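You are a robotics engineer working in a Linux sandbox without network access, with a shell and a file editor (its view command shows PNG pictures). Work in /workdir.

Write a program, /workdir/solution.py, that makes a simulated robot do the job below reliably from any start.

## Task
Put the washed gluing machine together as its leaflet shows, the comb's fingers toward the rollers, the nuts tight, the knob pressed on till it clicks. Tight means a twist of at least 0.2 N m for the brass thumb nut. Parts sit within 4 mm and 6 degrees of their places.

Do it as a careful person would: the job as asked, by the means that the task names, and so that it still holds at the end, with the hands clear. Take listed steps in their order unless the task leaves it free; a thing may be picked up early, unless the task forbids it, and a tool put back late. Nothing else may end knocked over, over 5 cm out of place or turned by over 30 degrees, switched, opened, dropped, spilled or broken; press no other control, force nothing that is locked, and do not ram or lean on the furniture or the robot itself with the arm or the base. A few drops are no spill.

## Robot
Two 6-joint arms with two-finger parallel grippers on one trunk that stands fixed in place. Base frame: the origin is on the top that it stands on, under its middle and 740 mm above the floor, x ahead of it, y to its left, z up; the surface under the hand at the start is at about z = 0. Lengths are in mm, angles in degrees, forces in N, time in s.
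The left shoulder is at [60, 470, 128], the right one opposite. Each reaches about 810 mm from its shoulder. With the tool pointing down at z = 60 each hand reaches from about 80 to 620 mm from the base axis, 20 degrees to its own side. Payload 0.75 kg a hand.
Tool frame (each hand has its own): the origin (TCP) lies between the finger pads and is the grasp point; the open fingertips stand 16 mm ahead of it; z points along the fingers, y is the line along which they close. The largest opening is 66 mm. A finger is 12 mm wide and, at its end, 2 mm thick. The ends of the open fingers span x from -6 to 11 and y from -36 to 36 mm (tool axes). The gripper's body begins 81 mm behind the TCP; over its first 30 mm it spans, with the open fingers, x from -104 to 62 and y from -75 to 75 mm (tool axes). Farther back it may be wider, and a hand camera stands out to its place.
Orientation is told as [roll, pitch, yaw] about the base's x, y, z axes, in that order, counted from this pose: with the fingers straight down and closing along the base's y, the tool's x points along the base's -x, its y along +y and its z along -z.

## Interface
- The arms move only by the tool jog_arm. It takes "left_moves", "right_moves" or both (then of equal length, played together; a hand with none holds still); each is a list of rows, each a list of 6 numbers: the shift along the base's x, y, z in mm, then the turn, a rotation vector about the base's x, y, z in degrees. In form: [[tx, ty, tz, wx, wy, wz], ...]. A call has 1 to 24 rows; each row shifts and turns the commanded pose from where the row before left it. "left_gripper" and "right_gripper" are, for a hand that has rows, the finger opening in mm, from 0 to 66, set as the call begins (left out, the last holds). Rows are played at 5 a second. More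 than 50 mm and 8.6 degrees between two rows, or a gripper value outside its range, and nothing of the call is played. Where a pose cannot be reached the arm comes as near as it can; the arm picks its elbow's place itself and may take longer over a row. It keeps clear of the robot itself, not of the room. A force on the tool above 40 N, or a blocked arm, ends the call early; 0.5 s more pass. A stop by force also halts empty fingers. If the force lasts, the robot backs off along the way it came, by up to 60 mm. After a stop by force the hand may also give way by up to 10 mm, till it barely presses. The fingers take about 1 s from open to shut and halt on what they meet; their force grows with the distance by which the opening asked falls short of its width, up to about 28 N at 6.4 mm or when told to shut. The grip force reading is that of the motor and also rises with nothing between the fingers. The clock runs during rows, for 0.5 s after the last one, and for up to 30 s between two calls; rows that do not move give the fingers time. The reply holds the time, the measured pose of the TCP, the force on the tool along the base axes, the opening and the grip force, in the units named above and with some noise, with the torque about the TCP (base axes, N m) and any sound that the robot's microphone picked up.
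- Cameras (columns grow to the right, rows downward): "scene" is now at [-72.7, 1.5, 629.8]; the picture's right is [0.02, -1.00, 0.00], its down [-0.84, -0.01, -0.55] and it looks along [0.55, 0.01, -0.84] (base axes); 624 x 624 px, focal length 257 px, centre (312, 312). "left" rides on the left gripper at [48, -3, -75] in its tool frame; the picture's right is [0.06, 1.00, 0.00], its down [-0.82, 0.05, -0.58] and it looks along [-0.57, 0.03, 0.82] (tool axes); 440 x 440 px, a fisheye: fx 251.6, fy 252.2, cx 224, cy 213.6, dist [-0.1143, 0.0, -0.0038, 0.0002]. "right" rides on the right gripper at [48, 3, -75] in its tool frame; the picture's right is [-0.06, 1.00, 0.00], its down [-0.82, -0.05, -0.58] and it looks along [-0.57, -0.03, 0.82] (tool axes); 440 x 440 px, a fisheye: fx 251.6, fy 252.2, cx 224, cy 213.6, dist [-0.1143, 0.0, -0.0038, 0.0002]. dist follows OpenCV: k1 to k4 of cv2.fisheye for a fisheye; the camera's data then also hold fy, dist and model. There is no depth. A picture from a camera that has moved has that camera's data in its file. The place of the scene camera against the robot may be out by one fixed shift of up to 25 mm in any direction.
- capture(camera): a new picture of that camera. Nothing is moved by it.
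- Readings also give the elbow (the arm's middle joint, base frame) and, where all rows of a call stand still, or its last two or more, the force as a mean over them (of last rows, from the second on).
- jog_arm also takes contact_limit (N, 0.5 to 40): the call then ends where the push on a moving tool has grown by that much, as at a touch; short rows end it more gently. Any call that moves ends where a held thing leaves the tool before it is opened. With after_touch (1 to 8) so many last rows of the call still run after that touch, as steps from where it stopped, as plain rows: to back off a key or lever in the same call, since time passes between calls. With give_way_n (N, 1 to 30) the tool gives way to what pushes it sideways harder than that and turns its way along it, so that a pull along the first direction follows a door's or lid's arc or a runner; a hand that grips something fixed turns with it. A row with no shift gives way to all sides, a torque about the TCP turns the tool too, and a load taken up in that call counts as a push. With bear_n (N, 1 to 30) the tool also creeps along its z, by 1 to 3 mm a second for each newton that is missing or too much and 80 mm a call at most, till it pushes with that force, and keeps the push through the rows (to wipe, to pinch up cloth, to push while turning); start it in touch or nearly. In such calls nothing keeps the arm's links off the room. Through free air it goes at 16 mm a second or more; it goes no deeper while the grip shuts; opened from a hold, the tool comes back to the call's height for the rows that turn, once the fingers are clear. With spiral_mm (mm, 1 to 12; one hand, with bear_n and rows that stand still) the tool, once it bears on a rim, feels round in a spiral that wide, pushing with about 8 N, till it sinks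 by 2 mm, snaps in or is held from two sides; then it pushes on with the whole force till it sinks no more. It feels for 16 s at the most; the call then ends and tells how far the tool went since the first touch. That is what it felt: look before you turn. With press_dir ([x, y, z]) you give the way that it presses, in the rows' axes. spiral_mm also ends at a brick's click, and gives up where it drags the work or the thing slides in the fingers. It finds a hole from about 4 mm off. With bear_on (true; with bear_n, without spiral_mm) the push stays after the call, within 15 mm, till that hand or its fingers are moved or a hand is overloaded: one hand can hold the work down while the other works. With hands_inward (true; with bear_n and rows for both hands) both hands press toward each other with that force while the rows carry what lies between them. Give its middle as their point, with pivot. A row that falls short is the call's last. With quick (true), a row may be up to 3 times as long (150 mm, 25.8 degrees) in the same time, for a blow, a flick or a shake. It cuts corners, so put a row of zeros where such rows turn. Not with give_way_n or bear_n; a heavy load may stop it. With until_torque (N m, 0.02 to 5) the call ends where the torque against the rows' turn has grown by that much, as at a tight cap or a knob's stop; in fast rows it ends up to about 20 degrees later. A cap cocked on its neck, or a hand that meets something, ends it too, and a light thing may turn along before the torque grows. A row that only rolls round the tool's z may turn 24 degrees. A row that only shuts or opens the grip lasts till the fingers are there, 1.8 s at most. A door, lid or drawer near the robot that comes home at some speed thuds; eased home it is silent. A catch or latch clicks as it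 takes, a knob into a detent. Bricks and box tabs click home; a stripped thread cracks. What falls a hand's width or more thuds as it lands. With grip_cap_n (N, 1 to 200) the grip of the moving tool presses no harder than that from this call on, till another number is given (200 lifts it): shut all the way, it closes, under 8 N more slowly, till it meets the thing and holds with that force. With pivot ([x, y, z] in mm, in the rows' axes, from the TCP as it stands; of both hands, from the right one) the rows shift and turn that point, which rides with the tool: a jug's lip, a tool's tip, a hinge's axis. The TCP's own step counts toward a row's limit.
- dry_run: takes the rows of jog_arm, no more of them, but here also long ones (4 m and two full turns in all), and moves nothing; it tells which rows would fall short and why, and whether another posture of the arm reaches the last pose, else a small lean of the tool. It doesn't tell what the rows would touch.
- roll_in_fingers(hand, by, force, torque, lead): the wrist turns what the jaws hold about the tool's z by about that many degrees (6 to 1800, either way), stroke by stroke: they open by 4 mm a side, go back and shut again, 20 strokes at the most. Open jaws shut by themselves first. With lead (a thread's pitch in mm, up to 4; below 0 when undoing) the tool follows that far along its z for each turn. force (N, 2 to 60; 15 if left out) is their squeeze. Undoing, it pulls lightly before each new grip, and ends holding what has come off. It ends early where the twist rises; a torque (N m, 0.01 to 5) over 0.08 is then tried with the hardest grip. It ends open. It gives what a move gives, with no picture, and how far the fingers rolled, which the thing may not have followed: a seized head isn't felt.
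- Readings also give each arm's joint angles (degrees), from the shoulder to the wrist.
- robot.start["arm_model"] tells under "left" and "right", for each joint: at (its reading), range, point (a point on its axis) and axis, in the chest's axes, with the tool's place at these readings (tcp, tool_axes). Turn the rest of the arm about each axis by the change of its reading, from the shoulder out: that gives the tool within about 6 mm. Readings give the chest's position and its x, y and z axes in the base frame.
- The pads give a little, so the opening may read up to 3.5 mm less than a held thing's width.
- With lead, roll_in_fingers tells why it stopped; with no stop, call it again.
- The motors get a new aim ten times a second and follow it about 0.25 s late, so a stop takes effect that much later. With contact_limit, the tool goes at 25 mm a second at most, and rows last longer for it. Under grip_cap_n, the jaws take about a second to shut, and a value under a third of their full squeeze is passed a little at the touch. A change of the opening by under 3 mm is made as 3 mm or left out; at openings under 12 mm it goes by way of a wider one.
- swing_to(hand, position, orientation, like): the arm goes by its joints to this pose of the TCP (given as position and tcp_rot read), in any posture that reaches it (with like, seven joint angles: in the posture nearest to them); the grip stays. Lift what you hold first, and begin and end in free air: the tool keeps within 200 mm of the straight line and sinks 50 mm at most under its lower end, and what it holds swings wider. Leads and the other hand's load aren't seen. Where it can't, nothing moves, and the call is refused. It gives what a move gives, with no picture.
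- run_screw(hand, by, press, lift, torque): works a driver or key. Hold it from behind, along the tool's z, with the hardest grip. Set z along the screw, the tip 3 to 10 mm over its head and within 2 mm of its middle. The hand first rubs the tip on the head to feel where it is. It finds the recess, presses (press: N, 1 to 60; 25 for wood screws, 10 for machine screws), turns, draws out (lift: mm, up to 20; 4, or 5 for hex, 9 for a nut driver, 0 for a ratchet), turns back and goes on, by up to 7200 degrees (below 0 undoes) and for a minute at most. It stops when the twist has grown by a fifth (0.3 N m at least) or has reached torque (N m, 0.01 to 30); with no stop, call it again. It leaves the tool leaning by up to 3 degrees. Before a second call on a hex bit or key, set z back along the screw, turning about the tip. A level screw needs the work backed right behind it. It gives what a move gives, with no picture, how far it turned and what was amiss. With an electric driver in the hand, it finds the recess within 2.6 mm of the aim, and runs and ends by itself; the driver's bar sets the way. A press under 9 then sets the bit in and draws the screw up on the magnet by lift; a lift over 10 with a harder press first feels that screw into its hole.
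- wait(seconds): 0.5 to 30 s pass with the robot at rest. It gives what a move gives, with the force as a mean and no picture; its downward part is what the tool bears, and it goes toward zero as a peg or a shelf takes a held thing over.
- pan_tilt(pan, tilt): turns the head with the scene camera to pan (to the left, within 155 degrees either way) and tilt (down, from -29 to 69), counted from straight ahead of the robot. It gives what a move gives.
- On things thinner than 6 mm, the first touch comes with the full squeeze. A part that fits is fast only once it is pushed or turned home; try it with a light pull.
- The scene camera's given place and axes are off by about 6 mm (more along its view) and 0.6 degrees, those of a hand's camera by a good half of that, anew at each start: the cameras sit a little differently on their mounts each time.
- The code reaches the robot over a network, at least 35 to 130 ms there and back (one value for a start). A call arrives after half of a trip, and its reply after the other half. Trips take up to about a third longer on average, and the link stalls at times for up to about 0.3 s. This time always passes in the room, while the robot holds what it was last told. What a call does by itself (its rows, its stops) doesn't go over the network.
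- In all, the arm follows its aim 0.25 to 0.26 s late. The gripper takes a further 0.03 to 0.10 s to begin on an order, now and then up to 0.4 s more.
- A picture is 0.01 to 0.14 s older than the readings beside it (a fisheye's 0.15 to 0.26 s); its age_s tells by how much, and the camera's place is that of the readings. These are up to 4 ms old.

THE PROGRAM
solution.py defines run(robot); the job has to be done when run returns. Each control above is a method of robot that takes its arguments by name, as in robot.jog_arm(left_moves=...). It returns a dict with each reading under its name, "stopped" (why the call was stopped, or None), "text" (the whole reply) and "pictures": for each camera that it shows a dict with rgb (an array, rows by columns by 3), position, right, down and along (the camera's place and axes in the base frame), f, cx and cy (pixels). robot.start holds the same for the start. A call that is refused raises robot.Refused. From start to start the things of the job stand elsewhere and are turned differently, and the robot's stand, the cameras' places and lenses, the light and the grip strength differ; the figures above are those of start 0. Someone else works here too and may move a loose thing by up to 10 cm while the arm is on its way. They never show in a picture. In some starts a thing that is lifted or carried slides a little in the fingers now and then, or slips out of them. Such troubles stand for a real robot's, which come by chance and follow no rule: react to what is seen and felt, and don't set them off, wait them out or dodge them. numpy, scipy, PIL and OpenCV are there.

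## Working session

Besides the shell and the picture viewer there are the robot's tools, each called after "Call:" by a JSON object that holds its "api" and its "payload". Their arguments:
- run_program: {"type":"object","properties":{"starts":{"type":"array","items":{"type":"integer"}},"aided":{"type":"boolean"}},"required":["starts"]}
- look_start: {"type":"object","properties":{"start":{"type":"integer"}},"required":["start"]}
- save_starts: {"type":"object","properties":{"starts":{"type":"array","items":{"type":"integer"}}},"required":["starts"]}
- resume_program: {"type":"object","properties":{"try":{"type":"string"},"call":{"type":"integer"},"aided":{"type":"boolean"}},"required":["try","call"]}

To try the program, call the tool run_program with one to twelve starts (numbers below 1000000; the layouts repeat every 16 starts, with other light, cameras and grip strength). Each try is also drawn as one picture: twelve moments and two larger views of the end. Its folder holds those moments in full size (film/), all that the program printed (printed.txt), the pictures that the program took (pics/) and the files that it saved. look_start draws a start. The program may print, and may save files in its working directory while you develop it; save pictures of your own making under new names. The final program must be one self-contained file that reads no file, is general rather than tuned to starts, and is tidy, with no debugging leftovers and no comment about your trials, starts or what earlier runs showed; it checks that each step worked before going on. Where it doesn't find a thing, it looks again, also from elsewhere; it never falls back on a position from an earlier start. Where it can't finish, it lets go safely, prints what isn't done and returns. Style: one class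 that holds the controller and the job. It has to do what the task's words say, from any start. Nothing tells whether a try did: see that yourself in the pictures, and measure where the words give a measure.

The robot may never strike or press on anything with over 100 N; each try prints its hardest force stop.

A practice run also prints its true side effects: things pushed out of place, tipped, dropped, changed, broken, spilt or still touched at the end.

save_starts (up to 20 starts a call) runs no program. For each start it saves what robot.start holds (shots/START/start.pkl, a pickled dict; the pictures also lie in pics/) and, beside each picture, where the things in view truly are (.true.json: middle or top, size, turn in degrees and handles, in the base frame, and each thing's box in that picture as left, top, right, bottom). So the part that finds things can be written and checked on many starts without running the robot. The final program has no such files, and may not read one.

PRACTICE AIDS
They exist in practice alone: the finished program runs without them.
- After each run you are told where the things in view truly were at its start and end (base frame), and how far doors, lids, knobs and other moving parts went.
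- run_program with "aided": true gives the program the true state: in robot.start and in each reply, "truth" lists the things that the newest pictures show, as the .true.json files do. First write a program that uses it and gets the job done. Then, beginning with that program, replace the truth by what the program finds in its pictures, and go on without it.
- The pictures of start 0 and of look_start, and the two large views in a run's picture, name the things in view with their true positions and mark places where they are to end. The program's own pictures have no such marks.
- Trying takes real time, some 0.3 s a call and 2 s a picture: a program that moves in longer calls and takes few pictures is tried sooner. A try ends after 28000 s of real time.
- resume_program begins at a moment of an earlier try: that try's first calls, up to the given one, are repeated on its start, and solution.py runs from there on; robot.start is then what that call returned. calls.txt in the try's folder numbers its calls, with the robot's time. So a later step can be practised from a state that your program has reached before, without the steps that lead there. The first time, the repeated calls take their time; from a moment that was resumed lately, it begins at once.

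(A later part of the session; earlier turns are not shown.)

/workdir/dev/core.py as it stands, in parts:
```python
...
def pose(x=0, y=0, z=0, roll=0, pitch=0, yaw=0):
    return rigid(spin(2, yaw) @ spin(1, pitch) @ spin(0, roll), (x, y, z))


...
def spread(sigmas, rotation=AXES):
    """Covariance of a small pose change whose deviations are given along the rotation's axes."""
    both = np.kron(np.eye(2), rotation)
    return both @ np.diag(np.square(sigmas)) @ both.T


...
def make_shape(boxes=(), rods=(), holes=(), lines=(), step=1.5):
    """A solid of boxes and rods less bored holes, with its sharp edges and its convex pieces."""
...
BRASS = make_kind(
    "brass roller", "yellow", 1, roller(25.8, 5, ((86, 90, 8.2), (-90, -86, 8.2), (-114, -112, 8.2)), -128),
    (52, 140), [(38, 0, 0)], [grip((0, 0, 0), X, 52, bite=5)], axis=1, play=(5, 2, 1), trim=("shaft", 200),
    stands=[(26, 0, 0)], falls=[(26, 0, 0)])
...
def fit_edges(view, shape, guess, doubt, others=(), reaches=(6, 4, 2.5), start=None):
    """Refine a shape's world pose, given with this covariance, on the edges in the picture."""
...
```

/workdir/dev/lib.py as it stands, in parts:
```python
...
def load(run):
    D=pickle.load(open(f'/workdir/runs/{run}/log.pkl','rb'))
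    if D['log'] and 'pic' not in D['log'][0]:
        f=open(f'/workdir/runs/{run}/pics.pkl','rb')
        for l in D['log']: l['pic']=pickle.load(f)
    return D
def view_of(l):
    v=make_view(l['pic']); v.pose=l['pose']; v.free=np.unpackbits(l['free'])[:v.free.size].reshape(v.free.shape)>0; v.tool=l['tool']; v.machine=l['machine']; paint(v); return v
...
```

View /tmp/a.png

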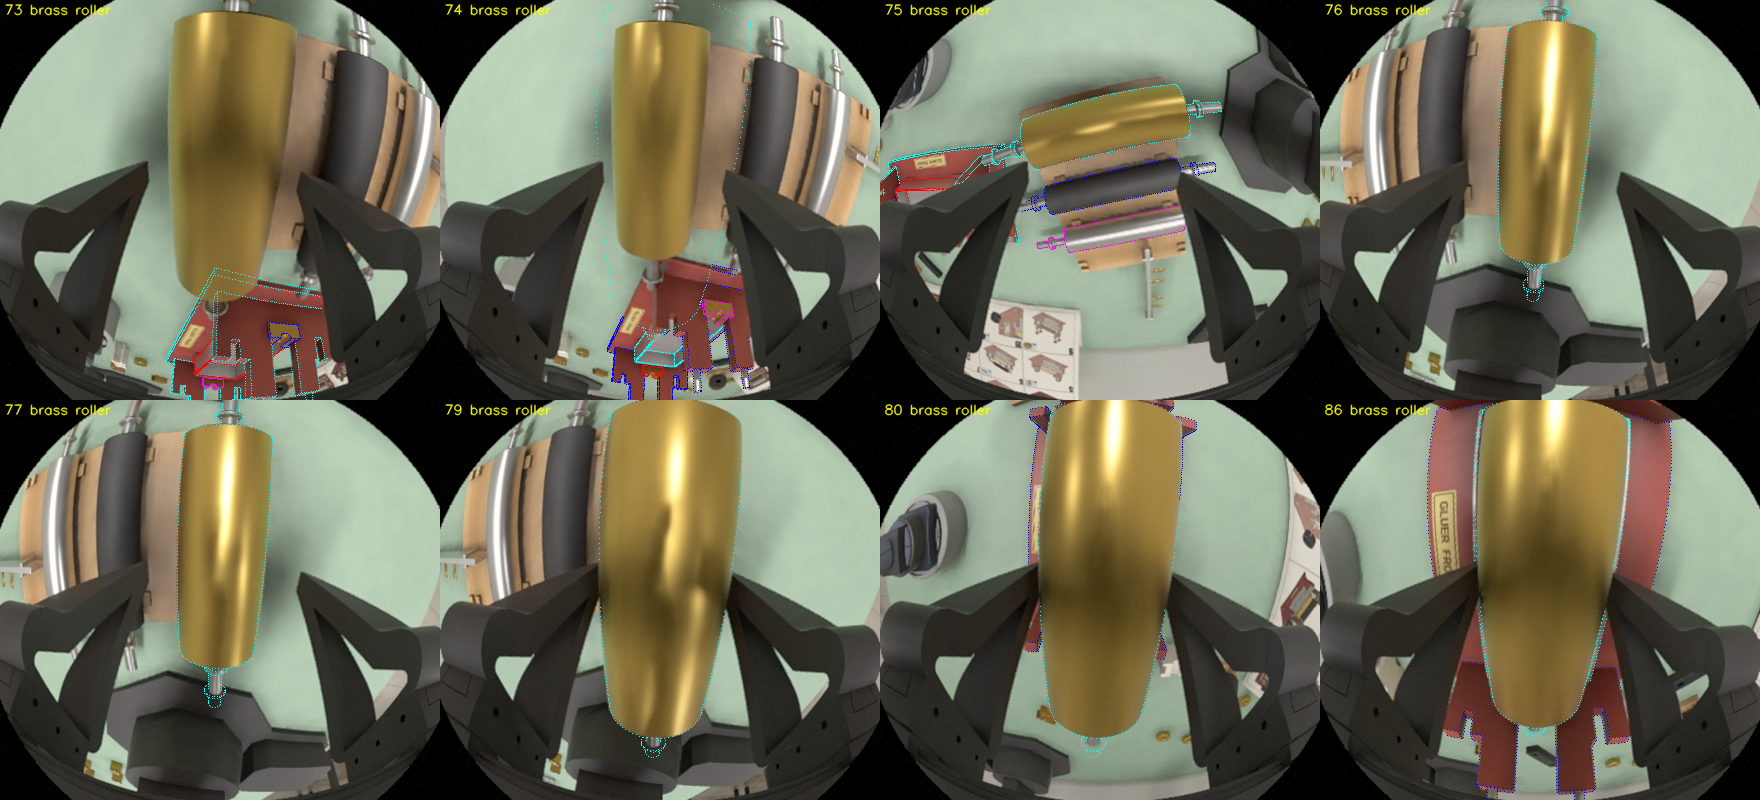

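```bash
cd /workdir/dev; cat > t8.py <<'EOF'
from mk import *
STUB = make_shape(rods=[(1, 0, 0, -128, -114, 5), (1, 0, 0, -114, -112, 8.2)], step=1)
out=[]
for d in sorted(glob.glob('/workdir/runs/04[0-3]_*')):
    run=d.split('/')[-1]; D=load(run); row=[]
    for i,l in enumerate(D['log'][:20]):
        for n,T,q in l.get('found',[]):
            if n!='brass roller': continue
            v=view_of(l); T=T if T[1,1]>0 else T@pose(yaw=180)
            fs=[fit_edges(v,STUB,T@pose(yaw=y),spread((1,1,1,.1,.1,.1)),[(BRASS.shape,T@pose(yaw=y+180))],(2.5,)) for y in (0,180)]
            row.append('%s%.2f/%d %.2f/%d'%('' if T is not None else '!',fs[0].score,fs[0].length,fs[1].score,fs[1].length))
    print(run[4:],' | '.join(row))
EOF
python t8.py
```

```text
start69 0.42/28 0.08/25 | 0.22/36 0.00/0 | 0.39/22 0.00/0 | 0.65/26 0.12/27
start70 0.57/34 0.24/21 | 0.79/25 0.13/27 | 0.70/36 0.20/21 | 0.77/33 0.20/7
start71 0.72/28 0.13/26 | 0.52/26 0.12/20 | 0.80/7 0.15/26 | 0.56/36 0.17/18
start72 0.60/28 0.27/26 | 0.73/23 0.26/14 | 0.74/38 0.23/21 | 0.76/34 0.60/2
start73 0.64/28 0.11/26 | 0.69/20 0.00/0 | 0.80/24 0.15/25 | 0.50/36 0.17/13
start75 0.41/28 0.10/23 | 0.70/25 0.13/27 | 0.50/37 0.14/16
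start76 0.64/28 0.16/27 | 0.59/32 0.00/0
start77 0.35/28 0.08/25 | 0.49/19 0.12/19 | 0.53/38 0.15/19 | 0.41/37 0.00/0 | 0.57/25 0.11/27
start10 0.56/37 0.17/16 | 0.66/27 0.09/25 | 0.80/25 0.11/28
start12 0.68/28 0.15/27 | 0.74/41 0.24/10
start14 0.62/25 0.18/21 | 0.70/24 0.17/26 | 0.47/46 0.23/3
start15 0.61/38 0.13/2 | 0.74/26 0.11/26 | 0.00/0 0.12/24
start2 0.58/37 0.20/3 | 0.79/27 0.07/27 | 0.00/0 0.18/17 | 0.52/36 0.34/3
start3 0.81/27 0.13/28 | 0.74/16 0.17/23
start5 0.61/28 0.12/25 | 0.29/36 0.00/0 | 0.45/21 0.11/16 | 0.79/25 0.09/29
start7 0.51/39 0.26/12 | 0.62/27 0.08/26 | 0.46/18 0.11/22 | 0.55/38 0.12/19
start74 0.47/25 0.00/0 | 0.50/25 0.05/24 | 0.67/24 0.08/27
start78 0.60/26 0.13/16 | 0.76/24 0.17/27
start79 0.59/38 0.20/10 | 0.82/26 0.09/27 | 0.00/0 0.13/24
start81 0.37/41 0.11/23 | 0.55/23 0.19/18 | 0.68/28 0.14/28
start82 0.48/37 0.32/1 | 0.77/27 0.07/26 | 0.00/0 0.13/15 | 0.44/37 0.37/3
start85 0.56/28 0.11/25 | 0.23/37 0.00/0 | 0.52/21 0.00/0 | 0.87/25 0.14/28
start88 0.61/28 0.23/26 | 0.69/22 0.00/0 | 0.56/38 0.25/21 | 0.54/41 0.40/21
start93 0.58/18 0.10/26 | 0.49/38 0.16/19
start104 0.63/27 0.22/25 | 0.60/23 0.19/15 | 0.69/38 0.18/21 | 0.70/35 0.56/3
start83 0.73/27 0.12/28 | 0.00/0 0.13/23 | 0.81/21 0.00/0
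start84 0.38/39 0.00/0 | 0.55/25 0.44/24 | 0.60/19 0.00/0 | 0.51/38 0.00/0
start86 0.75/24 0.10/27 | 0.59/37 0.26/20 | 0.53/34 0.39/4
start87 0.65/28 0.09/27 | 0.29/13 0.08/21 | 0.44/36 0.12/18
start89 0.68/28 0.10/27 | 0.70/20 0.19/20 | 0.63/37 0.19/15 | 0.83/22 0.14/10
start90 0.56/37 0.25/16 | 0.71/28 0.11/25 | 0.57/24 0.00/0 | 0.74/18 0.22/16
start91 0.59/28 0.15/23 | 0.80/25 0.16/27 | 0.59/37 0.24/19 | 0.00/0 0.20/30 | 0.74/34 0.00/0 | 0.86/9 0.29/29
```

```bash
cd /workdir; wc -l src/*.py; ls dev; cat dev/build.sh; ls
```

```text
   283 src/10_geometry.py
   139 src/20_models.py
   272 src/30_vision.py
   250 src/35_detect.py
    63 src/40_table.py
   178 src/45_plan.py
   385 src/50_control.py
   505 src/60_handle.py
  2075 total
__pycache__
ba.py
bot.py
build.sh
cam.py
core.py
e_drop.py
e_end.py
e_id.py
e_ins.py
e_job.py
e_k4.py
e_knob.py
e_knob2.py
e_knob3.py
e_nut.py
e_nut2.py
e_nut3.py
e_res.py
e_survey.py
e_truth.py
ed.py
ed1.py
eng.py
f.sh
fit_finger.py
fit_frame.py
fit_kin.py
fit_knob.py
fit_parts.py
fit_parts2.py
fit_parts3.py
fit_stiff.py
frame4.pkl
harness.py
init_frame.py
kin.py
lib.py
mk.py
mont.py
n.sh
nn.sh
p1.py
p2.py
p3.py
p4.py
p5.py
p6.py
r_check.py
r_drop.py
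resume.txt
t1.py
t2.py
t3.py
t4.py
t5.py
t6.py
t7.py
t8.py
t_31.py
t_bias.py
t_bias2.py
t_bore.py
t_c.py
t_col.py
t_comb.py
t_comb2.py
t_det.py
t_det2.py
t_fing.py
t_frame.py
t_grip.py
t_held.py
t_held2.py
t_id.py
t_id2.py
t_id3.py
t_id4.py
t_knob.py
t_lab.py
t_light.py
t_nutr.py
t_pics.py
t_plan.py
t_plan2.py
t_plan3.py
t_plan4.py
t_plan5.py
t_plan6.py
t_plank.py
t_prof.py
t_s11.py
t_seat.py
t_track.py
t_wall.py
t_wall2.py
t_wall3.py
t_wall4.py
t_way.py
t_way2.py
t_way3.py
t_way4.py
t_wide.py
t_x.py
truth.py
v.py
views4.pkl
vp.py
#!/bin/bash
# build.sh exp.py : solution.py = sources + dev harness + experiment ; no argument: the final program
cd /workdir
if [ -z "$1" ]; then cat src/[0-9]*.py | grep -vE '^\s*self\.note\(|#dev$' > solution.py; else cat src/[0-9]*.py dev/harness.py dev/$1 > solution.py; fi
python -c "import ast;ast.parse(open('solution.py').read())"; wc -l solution.py
cache
dev
pics
runs
shots
solution.py
src
src_bak5
src_bak6
src_bak7
src_bak8
src_bak9
start0
```

```bash
cd /workdir; sed -n 1,700p src/60_handle.py
```

```text
    # ------------------------------------------------------------------ taking and leaving parts

    def refit(self, view, kind, place):
        """The exact pose of a part that should lie here."""
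        fit = fit_edges(view, kind.shape, place, rest_doubt(view, kind, place, 3, 4, 3), self.standing())
        self.note('refit', fit.score, between(place, fit.pose))
        if fit.score < 0.4:
            raise Setback(f"the {kind.name} does not lie where it was seen")
        return nearest(kind, fit.pose, place)

    def forget(self, kind, point):
        self.loose = [part for part in self.loose if part.kind is not kind or norm(part.pose[:3, 3] - point) > 20]

    def give_up_on(self, part):
        """Drop a sighting that led nowhere, so that the part is looked for anew."""
        self.focus = part.pose[:3, 3]
        self.failures.append(self.focus)
        self.fallen.add(part.kind.name)
        self.forget(part.kind, self.focus)

    def grab(self, arm, kind, place):
        """With the open hand near a part, close in on it by sight, grip it and lift it."""
        grasp = arm.hold.grasp
        goal = righted(kind, place) @ inverse(grasp)
        self.glide(arm, backed(goal, arm.hold.clear + 4))
        for within in (1.4, 1.4, 2, 3):
            self.line_up(arm, backed(goal, arm.hold.clear), TIP, -goal[:3, 2], 0.9)
            place = self.refit(self.look(arm), kind, place)
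            goal = righted(kind, place) @ inverse(grasp)
            if norm(np.cross(carry(goal, TIP) - carry(self.tool(arm), TIP), goal[:3, 2])) < within:
                break
        else:
            raise Setback(f"the fingers do not line up with the {kind.name}")
        for least in (0, 1.5):
            depth = between(self.tool(arm), goal)[:3] @ goal[:3, 2]
            if depth > least:
                self.shift(arm, depth * goal[:3, 2], contact_limit=25)
        found = inverse(self.tool(arm)) @ goal @ grasp
        self.note('miss', between(found, grasp))
        self.fingers(arm, 0)
        self.note('gap', self.gap(arm), self.reading[arm.hand + '_grasp_force'])
        if not arm.width - 4.5 < self.gap(arm) < arm.width + 2:
            raise Setback(f"the fingers did not close on the {kind.name}")
        self.forget(kind, place[:3, 3])
        arm.held, arm.grasp = kind, pose(found[0, 3] - grasp[0, 3], 0, found[2, 3] - grasp[2, 3]) @ grasp
        self.shift(arm, 60 * Z, 8)
        if not self.watch(arm):
            raise Setback(f"the {kind.name} is not seen in the fingers")
        return place

    def take(self, part, plan):
        """Pick a part up as planned and give the arm; None if a close look shows that it lies otherwise."""
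        kind, planned = part.kind, nearest(part.kind, part.pose, plan.pick @ plan.hold.grasp)
        arm = next(arm for arm in self.arms if arm.hand == plan.hand)
        self.worker, self.focus = arm, part.pose[:3, 3]
        arm.hold, arm.width, arm.origin = plan.hold, plan.hold.width, planned
        try:
            self.travel(arm, backed(plan.pick, 50), min(arm.width + plan.spare, 66))
            view = self.look(arm)
            places = [nearest(kind, fit.pose @ pose(yaw=yaw), planned) for fit in self.scan(view, self.focus, 70)
                      if fit.kind is kind for yaw in (0, 180 * (kind is KNOB))]
            self.note('scan', [between(planned, p) for p in places[::2]])
            place = next((place for place in places if gap_between(kind, planned, place) < 16), planned)
            if place is planned and not any(other is part for other in self.loose):
                return None
            arm.origin = self.grab(arm, kind, self.refit(view, kind, place))
        except Setback:
            self.tried.append(plan.pick)
            self.give_up_on(part)
            raise
        return arm

    def watch(self, arm):
        """Look, and find how the part sits in the fingers.  Gives whether it is seen there."""
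        view = self.look(arm)
        before = arm.grasp  #dev
        arm.grasp, fit = fit_held(view, arm.held, arm.grasp, arm.width, self.standing())
        self.note('hold %.2f %d' % (fit.score, fit.length), between(before, arm.grasp), 'frame %.2f %d' % (view.fit.score, view.fit.length))
        return fit.score > 0.35

    def carried(self, arm):
        return self.tool(arm) @ arm.grasp

    def let_go(self, arm, spare=6, height=45, aside=0):
        """Open the fingers a little and draw them off upward; wider still, lest they drag a light part up."""
        self.fingers(arm, arm.width + spare)
        arm.held, closing = None, self.tool(arm)[:3, 1]
        up = unit(Z - closing[2] * closing) if abs(closing[2]) > 0.3 else Z
        self.shift(arm, 6 * up + aside)
        self.shift(arm, (height - 6) * up, 8, gap=arm.width + max(spare, 14 * (arm.width < 28)))

    def set_down(self, arm, place):
        """Leave the part on the table, to be taken anew."""
        kind = arm.held
        self.travel(arm, lifted(place, 45) @ inverse(arm.grasp))
        self.watch(arm)
        self.glide(arm, lifted(place, 12) @ inverse(arm.grasp))
        self.shift(arm, Z * (place[2, 3] - self.carried(arm)[2, 3] - 3), 3)
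        self.note('set', between(place, self.carried(arm)))
        self.focus = np.r_[self.carried(arm)[:2, 3], place[2, 3]]
        self.let_go(arm)
        self.loose.append(Record(kind=kind, pose=rigid(place[:3, :3], self.focus), quality=1.1, shown=1, scale=1))
        self.scan(self.look(arm), self.focus, 70)

    def trust(self, part):
        return part.quality - 0.3 * sum(norm(part.pose[:3, 3] - point) < 20 for point in self.failures)

    def candidates(self, kind):
        """The most trustworthy sightings of a kind, as many as there are such parts still to fit."""
        left = kind.count - sum(step.kind is kind for step in self.fitted)
        return sorted((part for part in self.loose if part.kind is kind), key=self.trust, reverse=True)[:left]

    def choose(self, kind, goal):
        """The part of a kind that is best brought to a goal, and the plan for its first move."""
        parts = self.candidates(kind)
        for spare in (12, 6):
            starts = [make_site(kind, righted(kind, part.pose), spare, self.terrain(part)) for part in parts]
            for planner, enough in ((plan_direct, DETOUR + 10), (plan_route, np.inf), (plan_shunt, np.inf)):
                plans = [planner(start, goal) for start in starts]
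                for part, plan in sorted(zip(parts, plans), key=lambda pair: pair[1].cost):
                    if plan.cost < enough:
                        plan.spare = spare
                        return part, plan
        for part in parts:
            self.give_up_on(part)
        raise Setback(f"no {kind.name} is seen within reach")

    def fetch(self, step):
        """Get the part for a step into a hand in a hold that suits its seat.  Gives the arm."""
        kind = step.kind
        for _ in range(7):
            if kind is KNOB:
                self.find_bore()
            heights = (np.array((step.gate + 10, step.hover)) - step.room) * step.back[2]
            goal = make_site(kind, lifted(self.machine() @ step.seat, step.room), 5, self.terrain(),
                             step.lean, heights, step.room - step.drop)
            part, plan = self.choose(kind, goal)
            self.note('PLAN', kind.name, plan.hand, plan.cost, plan.end is goal, part.pose[:3, 3], 'tool z', plan.pick[:3, 2], 'x', plan.pick[:3, 0])
            arm = self.take(part, plan)
            if arm and plan.end is goal:
                arm.seat = nearest(kind, step.seat, inverse(self.machine()) @ plan.place)
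                arm.stance = plan.place @ inverse(plan.hold.grasp)
                return arm
            if arm:
                self.set_down(arm, plan.place)
        raise Setback(f"the {kind.name} cannot be got into a good hold")

    # ------------------------------------------------------------------ putting parts in

    def shortfall(self, step, place):
        """By how much the highest corner of a part in this pose stands off its seat."""
        place, cloud = inverse(self.machine()) @ place, step.kind.cloud
        return ((carry(place, cloud) - carry(nearest(step.kind, step.seat, place), cloud)) @ step.back).max()

    def over(self, arm, step, height, offset=0):
        """The tool's pose with the part this far short of its seat."""
        place = moved(arm.seat, np.r_[height * step.back + offset, 0, 0, 0])
        return self.machine() @ place @ inverse(arm.grasp)

    def check_hold(self, arm):
        if norm(between(arm.hold.grasp, arm.grasp)[3:]) > 13:
            raise Setback(f"the {arm.held.name} has swung round in the fingers")

    def approach(self, arm, step):
        """Carry the part to a little short of its gate."""
        self.check_hold(arm)
        self.focus = (self.machine() @ step.seat)[:3, 3]
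        self.travel(arm, self.over(arm, step, step.hover))
        self.watch(arm)
        self.check_hold(arm)
        self.glide(arm, self.over(arm, step, step.gate + 9))
        self.watch(arm)

    def peck(self, arm, step, offset):
        """Line the part up just short of its gates and try it.  Gives whether it passed."""
        self.check_hold(arm)
        foot = carry(arm.grasp, (step.kind.cloud @ arm.seat[2, :3]).min() * arm.seat[2, :3])
        self.line_up(arm, self.over(arm, step, step.gate + 4.5, offset), foot, Z)
        way = np.zeros(3)
        for gate in step.gates:
            goal = self.over(arm, step, max(gate - 8, -3))
            stroke = (carry(goal, foot) - carry(self.tool(arm), foot)) * Z
            self.shift(arm, stroke, 3.5)
            way -= stroke
            for rubbed in (False, True):
                self.watch(arm)
                self.note('PECK', rubbed, offset, between(self.machine() @ arm.seat, self.carried(arm)), 'short', self.shortfall(step, self.carried(arm)) - gate, self.reading[arm.hand + '_contact_force'])
                if self.shortfall(step, self.carried(arm)) < gate - step.past:
                    break
                if rubbed or not step.rub:
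                    self.shift(arm, way, 8)
                    return False
                self.rub(arm)
        return True

    def rub(self, arm):
        """Work the hand to and fro, so that a part that has caught on an edge slides off it."""
        out = unit((self.tool(arm)[:3, 3] - SHOULDERS[arm.hand]) * (1, 1, 0))
        soft = math.sin(math.radians(min(arm.aim[2], 90))) ** 2  # a stretched arm is stiff along its length
        self.trace(arm, np.outer((3, 6, 7, 4, 1, -2, -5, -7, -7, -4, -1, 2, 5, 6, 3, 0), soft * out)
                   + np.outer((2, 4, 5, 5, 5, 4, 2, 0, -2, -4, -5, -5, -4, -2, 0, 0), np.cross(Z, out)))

    def insert(self, arm, step):
        """Get the part past its gates, by trying it at spots round where it is seen to go."""
        for k in range(14):
            turn = step.misses % 22 * (k > 0)
            if self.peck(arm, step, 0.55 * math.sqrt(max(turn - 1, 0)) * spin(2, 137.5 * turn) @ Y):
                return
            step.misses += 1
        raise Setback(f"the {step.kind.name} does not go in")

    def lower(self, arm, step):
        """Bring the part home from its gate."""
        for attempt in range(4):
            short = self.shortfall(step, self.carried(arm)) - step.drop
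            if short < step.slack + min(attempt, 2):
                return
            if attempt < 2:
                self.shift(arm, -Z * (short + (0 if step.drop else 2)), 6)
            elif attempt == 2:
                self.rub(arm)
            self.watch(arm)
            self.note('LOW', between(self.machine() @ arm.seat, self.carried(arm)), 'short', self.shortfall(step, self.carried(arm)), self.reading[arm.hand + '_contact_force'])
        raise Setback(f"the {step.kind.name} does not go home")

    def put_in(self, arm, step):
        """Leave a part in its seat."""
        self.insert(arm, step)
        self.lower(arm, step)
        if step.nudge.any():
            self.shift(arm, step.nudge)
        self.let_go(arm, aside=-0.7 * step.nudge)

    def mount(self, arm, step):
        """Bring the held part to its seat.  If it leaves the hand there, it counts as on until it is looked at."""
        self.approach(arm, step)
        try:
            (self.start_nut if step.kind is NUT else self.start_knob if step.kind is KNOB else self.put_in)(arm, step)
        except Setback:
            self.tried += [arm.stance] * (arm.held is not None)
            raise
        finally:
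            self.fitted += [step] * (arm.held is None)

    def locate(self, step, enough):
        """The pose of the last part and how far it is off.  Unless a view shows it near enough to its place,
        the middle one of three views counts.  It may not be there at all."""
        arm, found = self.worker, []
        stances = [None] * (max(step.kind.plan) < 100) + [(210, 0, -15), (170, 60, -25), (170, -60, -25)]
        for stance in stances[:3]:
            view = self.look_at(arm, (self.machine() @ step.seat)[:3, 3], *stance) if stance else self.look(arm)
            place = self.machine() @ arm.seat
            if view and (seen := fit_seated(view, step, place, self.standing()[:-1])) is not None:
                miss = between(place, seen)
                found.append((seen, max(norm(miss[:3]), 0.8 * norm(miss[3:]), abs(self.shortfall(step, seen)))))
                self.note('CHECK', between(place, seen), self.shortfall(step, seen))
                if found[-1][1] < enough:
                    return found[-1]
        if not found:
            self.fitted.pop()
            self.fallen.add(step.kind.name)
            raise Setback(f"the {step.kind.name} is not seen in its place")
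        return sorted(found, key=lambda pair: pair[1])[(len(found) - 1) // 2]

    def inspect(self, step):
        """See that the last part sits well in its place; if not, take it out and put it in again."""
        arm, (found, error) = self.worker, self.locate(step, 3.2)
        if error < 4:
            return
        self.fitted.pop()
        try:
            self.travel(arm, backed(found @ inverse(arm.hold.grasp), 50), min(arm.width + 8, 66))
            self.grab(arm, step.kind, self.refit(self.look(arm), step.kind, found))
        finally:
            self.fitted += [step] * (arm.held is None)
        self.mount(arm, step)
        raise Setback(f"the {step.kind.name} sat badly and was put in anew")

    # ------------------------------------------------------------------ the nuts

    def wrist_twist(self, arm):
        """The torque that the last joint works against, clockwise from above."""
        return -forward(arm.hand, self.motors(arm))[:3, 2] @ self.reading[arm.hand + "_moment"]

    def stroke(self, arm):
        """Turn a nut on quickly, as far as the wrist goes.  Gives whether it turned freely."""
        self.roll(arm, STROKE, until_torque=0.15, halts=("torque", "left the tool"))
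        return not self.reading["stopped"]

    def draw_up(self, arm, enough):
        """Turn a nut on in small steps.  Gives the highest twist that lasted for two of them."""
        twists, peak = [self.wrist_twist(arm)], 0
        while arm.aim[5] < STROKE + 8 and len(twists) < 16 and peak < enough:
            self.roll(arm, arm.aim[5] + 5, halts=("left the tool",))
            twists.append(self.wrist_twist(arm))
            peak = max(peak, np.mean(twists[-2:]))
        self.note('TWIST', enough, np.array(twists))
        return peak

    def start_nut(self, arm, step):
        """Put a nut on its stud and turn it into the thread."""
        self.insert(arm, step)
        arm.held = None
        self.stroke(arm)
        self.let_go(arm, 16, 18)

    def regrip(self, arm, step):
        """Turn the wrist back above a nut, and take it anew, well clear of the cap bar."""
        def grip():
            upright = (pose(yaw=heading_of(self.tool(arm))) @ DOWN)[:3, :3]
            return rigid(upright, (self.machine() @ step.seat)[:3, 3] + 0.5 * Z - upright @ NUT_PAD)

        if gap_between(NUT, self.tool(arm), lifted(grip(), 18)) > 18:
            self.travel(arm, lifted(grip(), 50), arm.width + 16)
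            self.look(arm)
            self.glide(arm, lifted(grip(), 20))
        self.roll(arm, -STROKE)
        self.look(arm)
        goal = grip()
        self.line_up(arm, lifted(goal, 8), NUT_PAD, Z, 1)
        self.shift(arm, Z * (goal[2, 3] - self.tool(arm)[2, 3]))
        self.fingers(arm, 0)
        if self.gap(arm) < 12:
            self.fitted.pop()
            self.fallen.add(NUT.name)
        if not arm.width - 4.5 < self.gap(arm) < arm.width + 2:
            raise Setback("the nut is not on its stud")

    def tighten(self, step):
        """Run a nut down in quick strokes until it resists, then draw it up slowly, measuring the twist."""
        arm, idle, twists = self.worker, [0.1], [0]
        for _ in range(18):
            self.regrip(arm, step)
            if twists[-1] < TIGHT / 2 and self.stroke(arm):
                idle.append(self.wrist_twist(arm))
            else:
                friction = np.median(idle)
                self.note('IDLE', len(idle), friction)
                twists.append(self.draw_up(arm, friction + 1.45 * TIGHT) - friction)
            self.let_go(arm, 16, 18)
            if max(twists) > max(1.55 - 0.15 * sum(np.array(twists) > TIGHT), 1.05) * TIGHT:
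                return self.shift(arm, 30 * Z, 8)
        raise Setback("the nut does not come tight")

    # ------------------------------------------------------------------ the knob

    def find_bore(self):
        """Look at an end of the knob, whose outline doesn't tell which of them has the bore."""
        for part in self.candidates(KNOB):
            self.focus = part.pose[:3, 3]
            for arm, side in itertools.product(self.by_distance(self.focus), SIDES):
                view = self.look_at(arm, self.focus, 150, heading_of(part.pose) + 90 * side, -20)
                fits = [fit for fit in self.scan(view, self.focus, 70) if fit.kind is KNOB] if view else []
                if view and not fits:
                    break
                if fits and (end := bored_end(view, fits[0].pose)):
                    fits[0].pose = fits[0].pose @ pose(yaw=90 - 90 * end)
                    self.loose = [other for other in self.loose if other.kind is not KNOB] + fits[:1]
                    self.note('BORE', end, fits[0].pose[:3, 1])
                    return
            self.give_up_on(part)
        raise Setback("the knob's bore is not seen")

    def start_knob(self, arm, step):
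        """Set the knob against the shaft's end and feel round for the bore."""
        self.clicked = False
        for k in range(5):
            self.check_hold(arm)
            offset = spin(1, 90 * k) @ Z * 1.5 * (k > 0)
            self.line_up(arm, self.over(arm, step, step.gate + 3, offset), carry(arm.grasp, 14 * Y), step.back)
            self.play(arm, [arm.aim] * 3, halts=("",), bear_n=12, spiral_mm=4, press_dir=(-step.back).tolist())
            self.anchor(arm)
            self.watch(arm)
            miss = between(self.machine() @ arm.seat, self.carried(arm))[:3]
            self.note('FEEL', miss)
            if miss @ step.back < step.gate - 5 and norm(np.cross(miss, step.back)) < 4:
                return self.let_go(arm)
            self.shift(arm, step.back * (step.gate + 12 - miss @ step.back))
            self.watch(arm)
        raise Setback("the knob does not go on the shaft")

    def press_home(self, step):
        """Push on the knob's face with the shut fingertips, harder and harder until it clicks."""
        self.locate(step, np.inf)
        if self.clicked:
            return
        corner, face = np.array((8.7, 0, TIP[2])), (self.machine() @ step.seat)[:3, 3] + 14 * step.back
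        site, options = Record(terrain=self.terrain(), heights=(0, 0), sink=0, twist=200), []
        for arm, lean, yaw in itertools.product(self.arms, (60, 50, 40, 30), (0, 15, -15)):
            turn = (pose(roll=lean, yaw=yaw) @ pose(yaw=-90) @ DOWN)[:3, :3]
            tool = rigid(turn, face + 14 * step.back - turn @ corner)
            options.append((stance_cost(arm.hand, tool, 0, site) - 1.1 * lean_cost(tool) + abs(yaw) / 5, arm, tool))
        cost, arm, tool = min(options, key=lambda option: option[0])
        if cost == np.inf:
            raise Setback("there is no room to press the knob")
        self.note('PRESS', arm.hand, tool[:3, 2], cost)
        self.travel(arm, moved(tool, np.r_[15 * step.back, 0, 0, 0]), 20)
        self.look(arm)
        self.fingers(arm, 0)
        self.line_up(arm, tool, corner, step.back, 1)
        self.shift(arm, -17 * step.back, 4)
        touch = arm.aim
        for force in (8, 14, 19, 24, 28, 32):
            aim = touch + giving(arm.hand, self.motors(arm), corner, -force * step.back)
            self.play(arm, list(np.linspace(arm.aim, aim, 5)[1:]) + [aim] * 2)
            self.note('push', force, self.reading[arm.hand + '_contact_force'], carry(self.tool(arm), corner) - face, self.clicked)
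            if self.clicked:
                break
        self.play(arm, list(np.linspace(arm.aim, touch, 8)[1:]))
        self.shift(arm, 30 * step.back, 8)
        if not self.clicked:
            raise Setback("the knob does not click")

    # ------------------------------------------------------------------ the job

    def missing(self):
        sure = [part for part in self.loose if self.trust(part) > 0.9] + self.fitted
        return [kind for kind in KINDS if sum(part.kind is kind for part in sure) < kind.count]

    def search(self, kind):
        """Look for a part that is missing: where the work was, round that place, then all over the table."""
        for k in range(7):
            if k and kind not in self.missing():
                return
            point = (self.focus + spin(2, 150 * k) @ X * (110 * (k > 0))) * (1, 1, 0)
            for arm in self.by_distance(point):
                if view := self.look_at(arm, point, 260, 40 * (k % 3 - 1) * (k > 0)):
                    self.scan(view, point, 160)
                    break
        self.fallen.add(kind.name)
        self.survey(240, 60 * len(self.failures) % 180 - 60, self.missing())

    def free_hands(self):
        """After a setback: put back what a hand still holds, and draw the hands off the work."""
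        for arm in self.arms:
            if arm.held:
                if arm.held is KNOB:
                    self.shift(arm, -20 * Y)
                depth = -self.clearance(carry(self.carried(arm), arm.held.cloud))
                self.shift(arm, Z * np.clip(depth + 20, 0, 150), 10)
                self.watch(arm)
                home = make_site(arm.held, arm.origin, 6, self.terrain())
                self.set_down(arm, plan_return(arm.hand, arm.held, arm.grasp, arm.width + 6, home))
            elif not arm.parked:
                self.fingers(arm, np.clip(self.gap(arm) + 6, arm.width + 6, 66))
                depth = -self.clearance(carry(self.tool(arm), self.body(arm)))
                self.shift(arm, -np.clip(depth + 55, 0, 30) * self.tool(arm)[:3, 2], 8)

    def persist(self, action, kind=None):
        """Try an action until it works, clearing up and looking again after a setback.  Gives whether it did."""
        for attempt in range(10):
            try:
                if attempt:
                    self.free_hands()
                if attempt and kind:
                    self.search(kind)
                action()
                return True
            except (Setback, ValueError, IndexError, cv2.error) as setback:
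                print(f"Setback: {setback}.")
                self.note('SETBACK', setback, self.where(setback))
        return False

    def do(self, number):
        """One step of the leaflet: put the part on, unless it is on already, and make sure of it."""
        step = STEPS[number]
        if len(self.fitted) == number:
            self.mount(self.fetch(step), step)
        (self.tighten if step.kind is NUT else self.press_home if step.kind is KNOB else self.inspect)(step)

    def unload(self):
        """The last resort for a part that cannot be put back: lower it to what is beneath, and let go."""
        for arm in self.arms:
            if arm.held:
                lowest = carry(self.carried(arm), arm.held.cloud)[:, 2].min()
                self.shift(arm, -Z * min(lowest, 115), contact_limit=10, halts=("",))
                self.let_go(arm)

    def withdraw(self):
        for arm in sorted(self.arms, key=lambda arm: arm is not self.worker):
            self.park(arm)

    def assemble(self):
        """The whole job.  Gives the numbers of the steps that are not done."""
        undone = list(range(len(STEPS)))
        if not self.persist(self.get_bearings):
            return undone
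        for number, step in enumerate(STEPS):
            if self.persist(functools.partial(self.do, number), step.kind):
                undone.remove(number)
            elif not self.persist(self.free_hands) or len(self.fitted) == number:
                break
        with contextlib.suppress(Setback):
            self.unload()
        self.persist(self.withdraw)
        return undone


def run(robot):
    undone = Assembler(robot).assemble()
    for number in undone:
        print(f"Not done: step {number + 1}, the {STEPS[number].kind.name}.")
    if not undone:
        print("The gluing machine is put together.")
```

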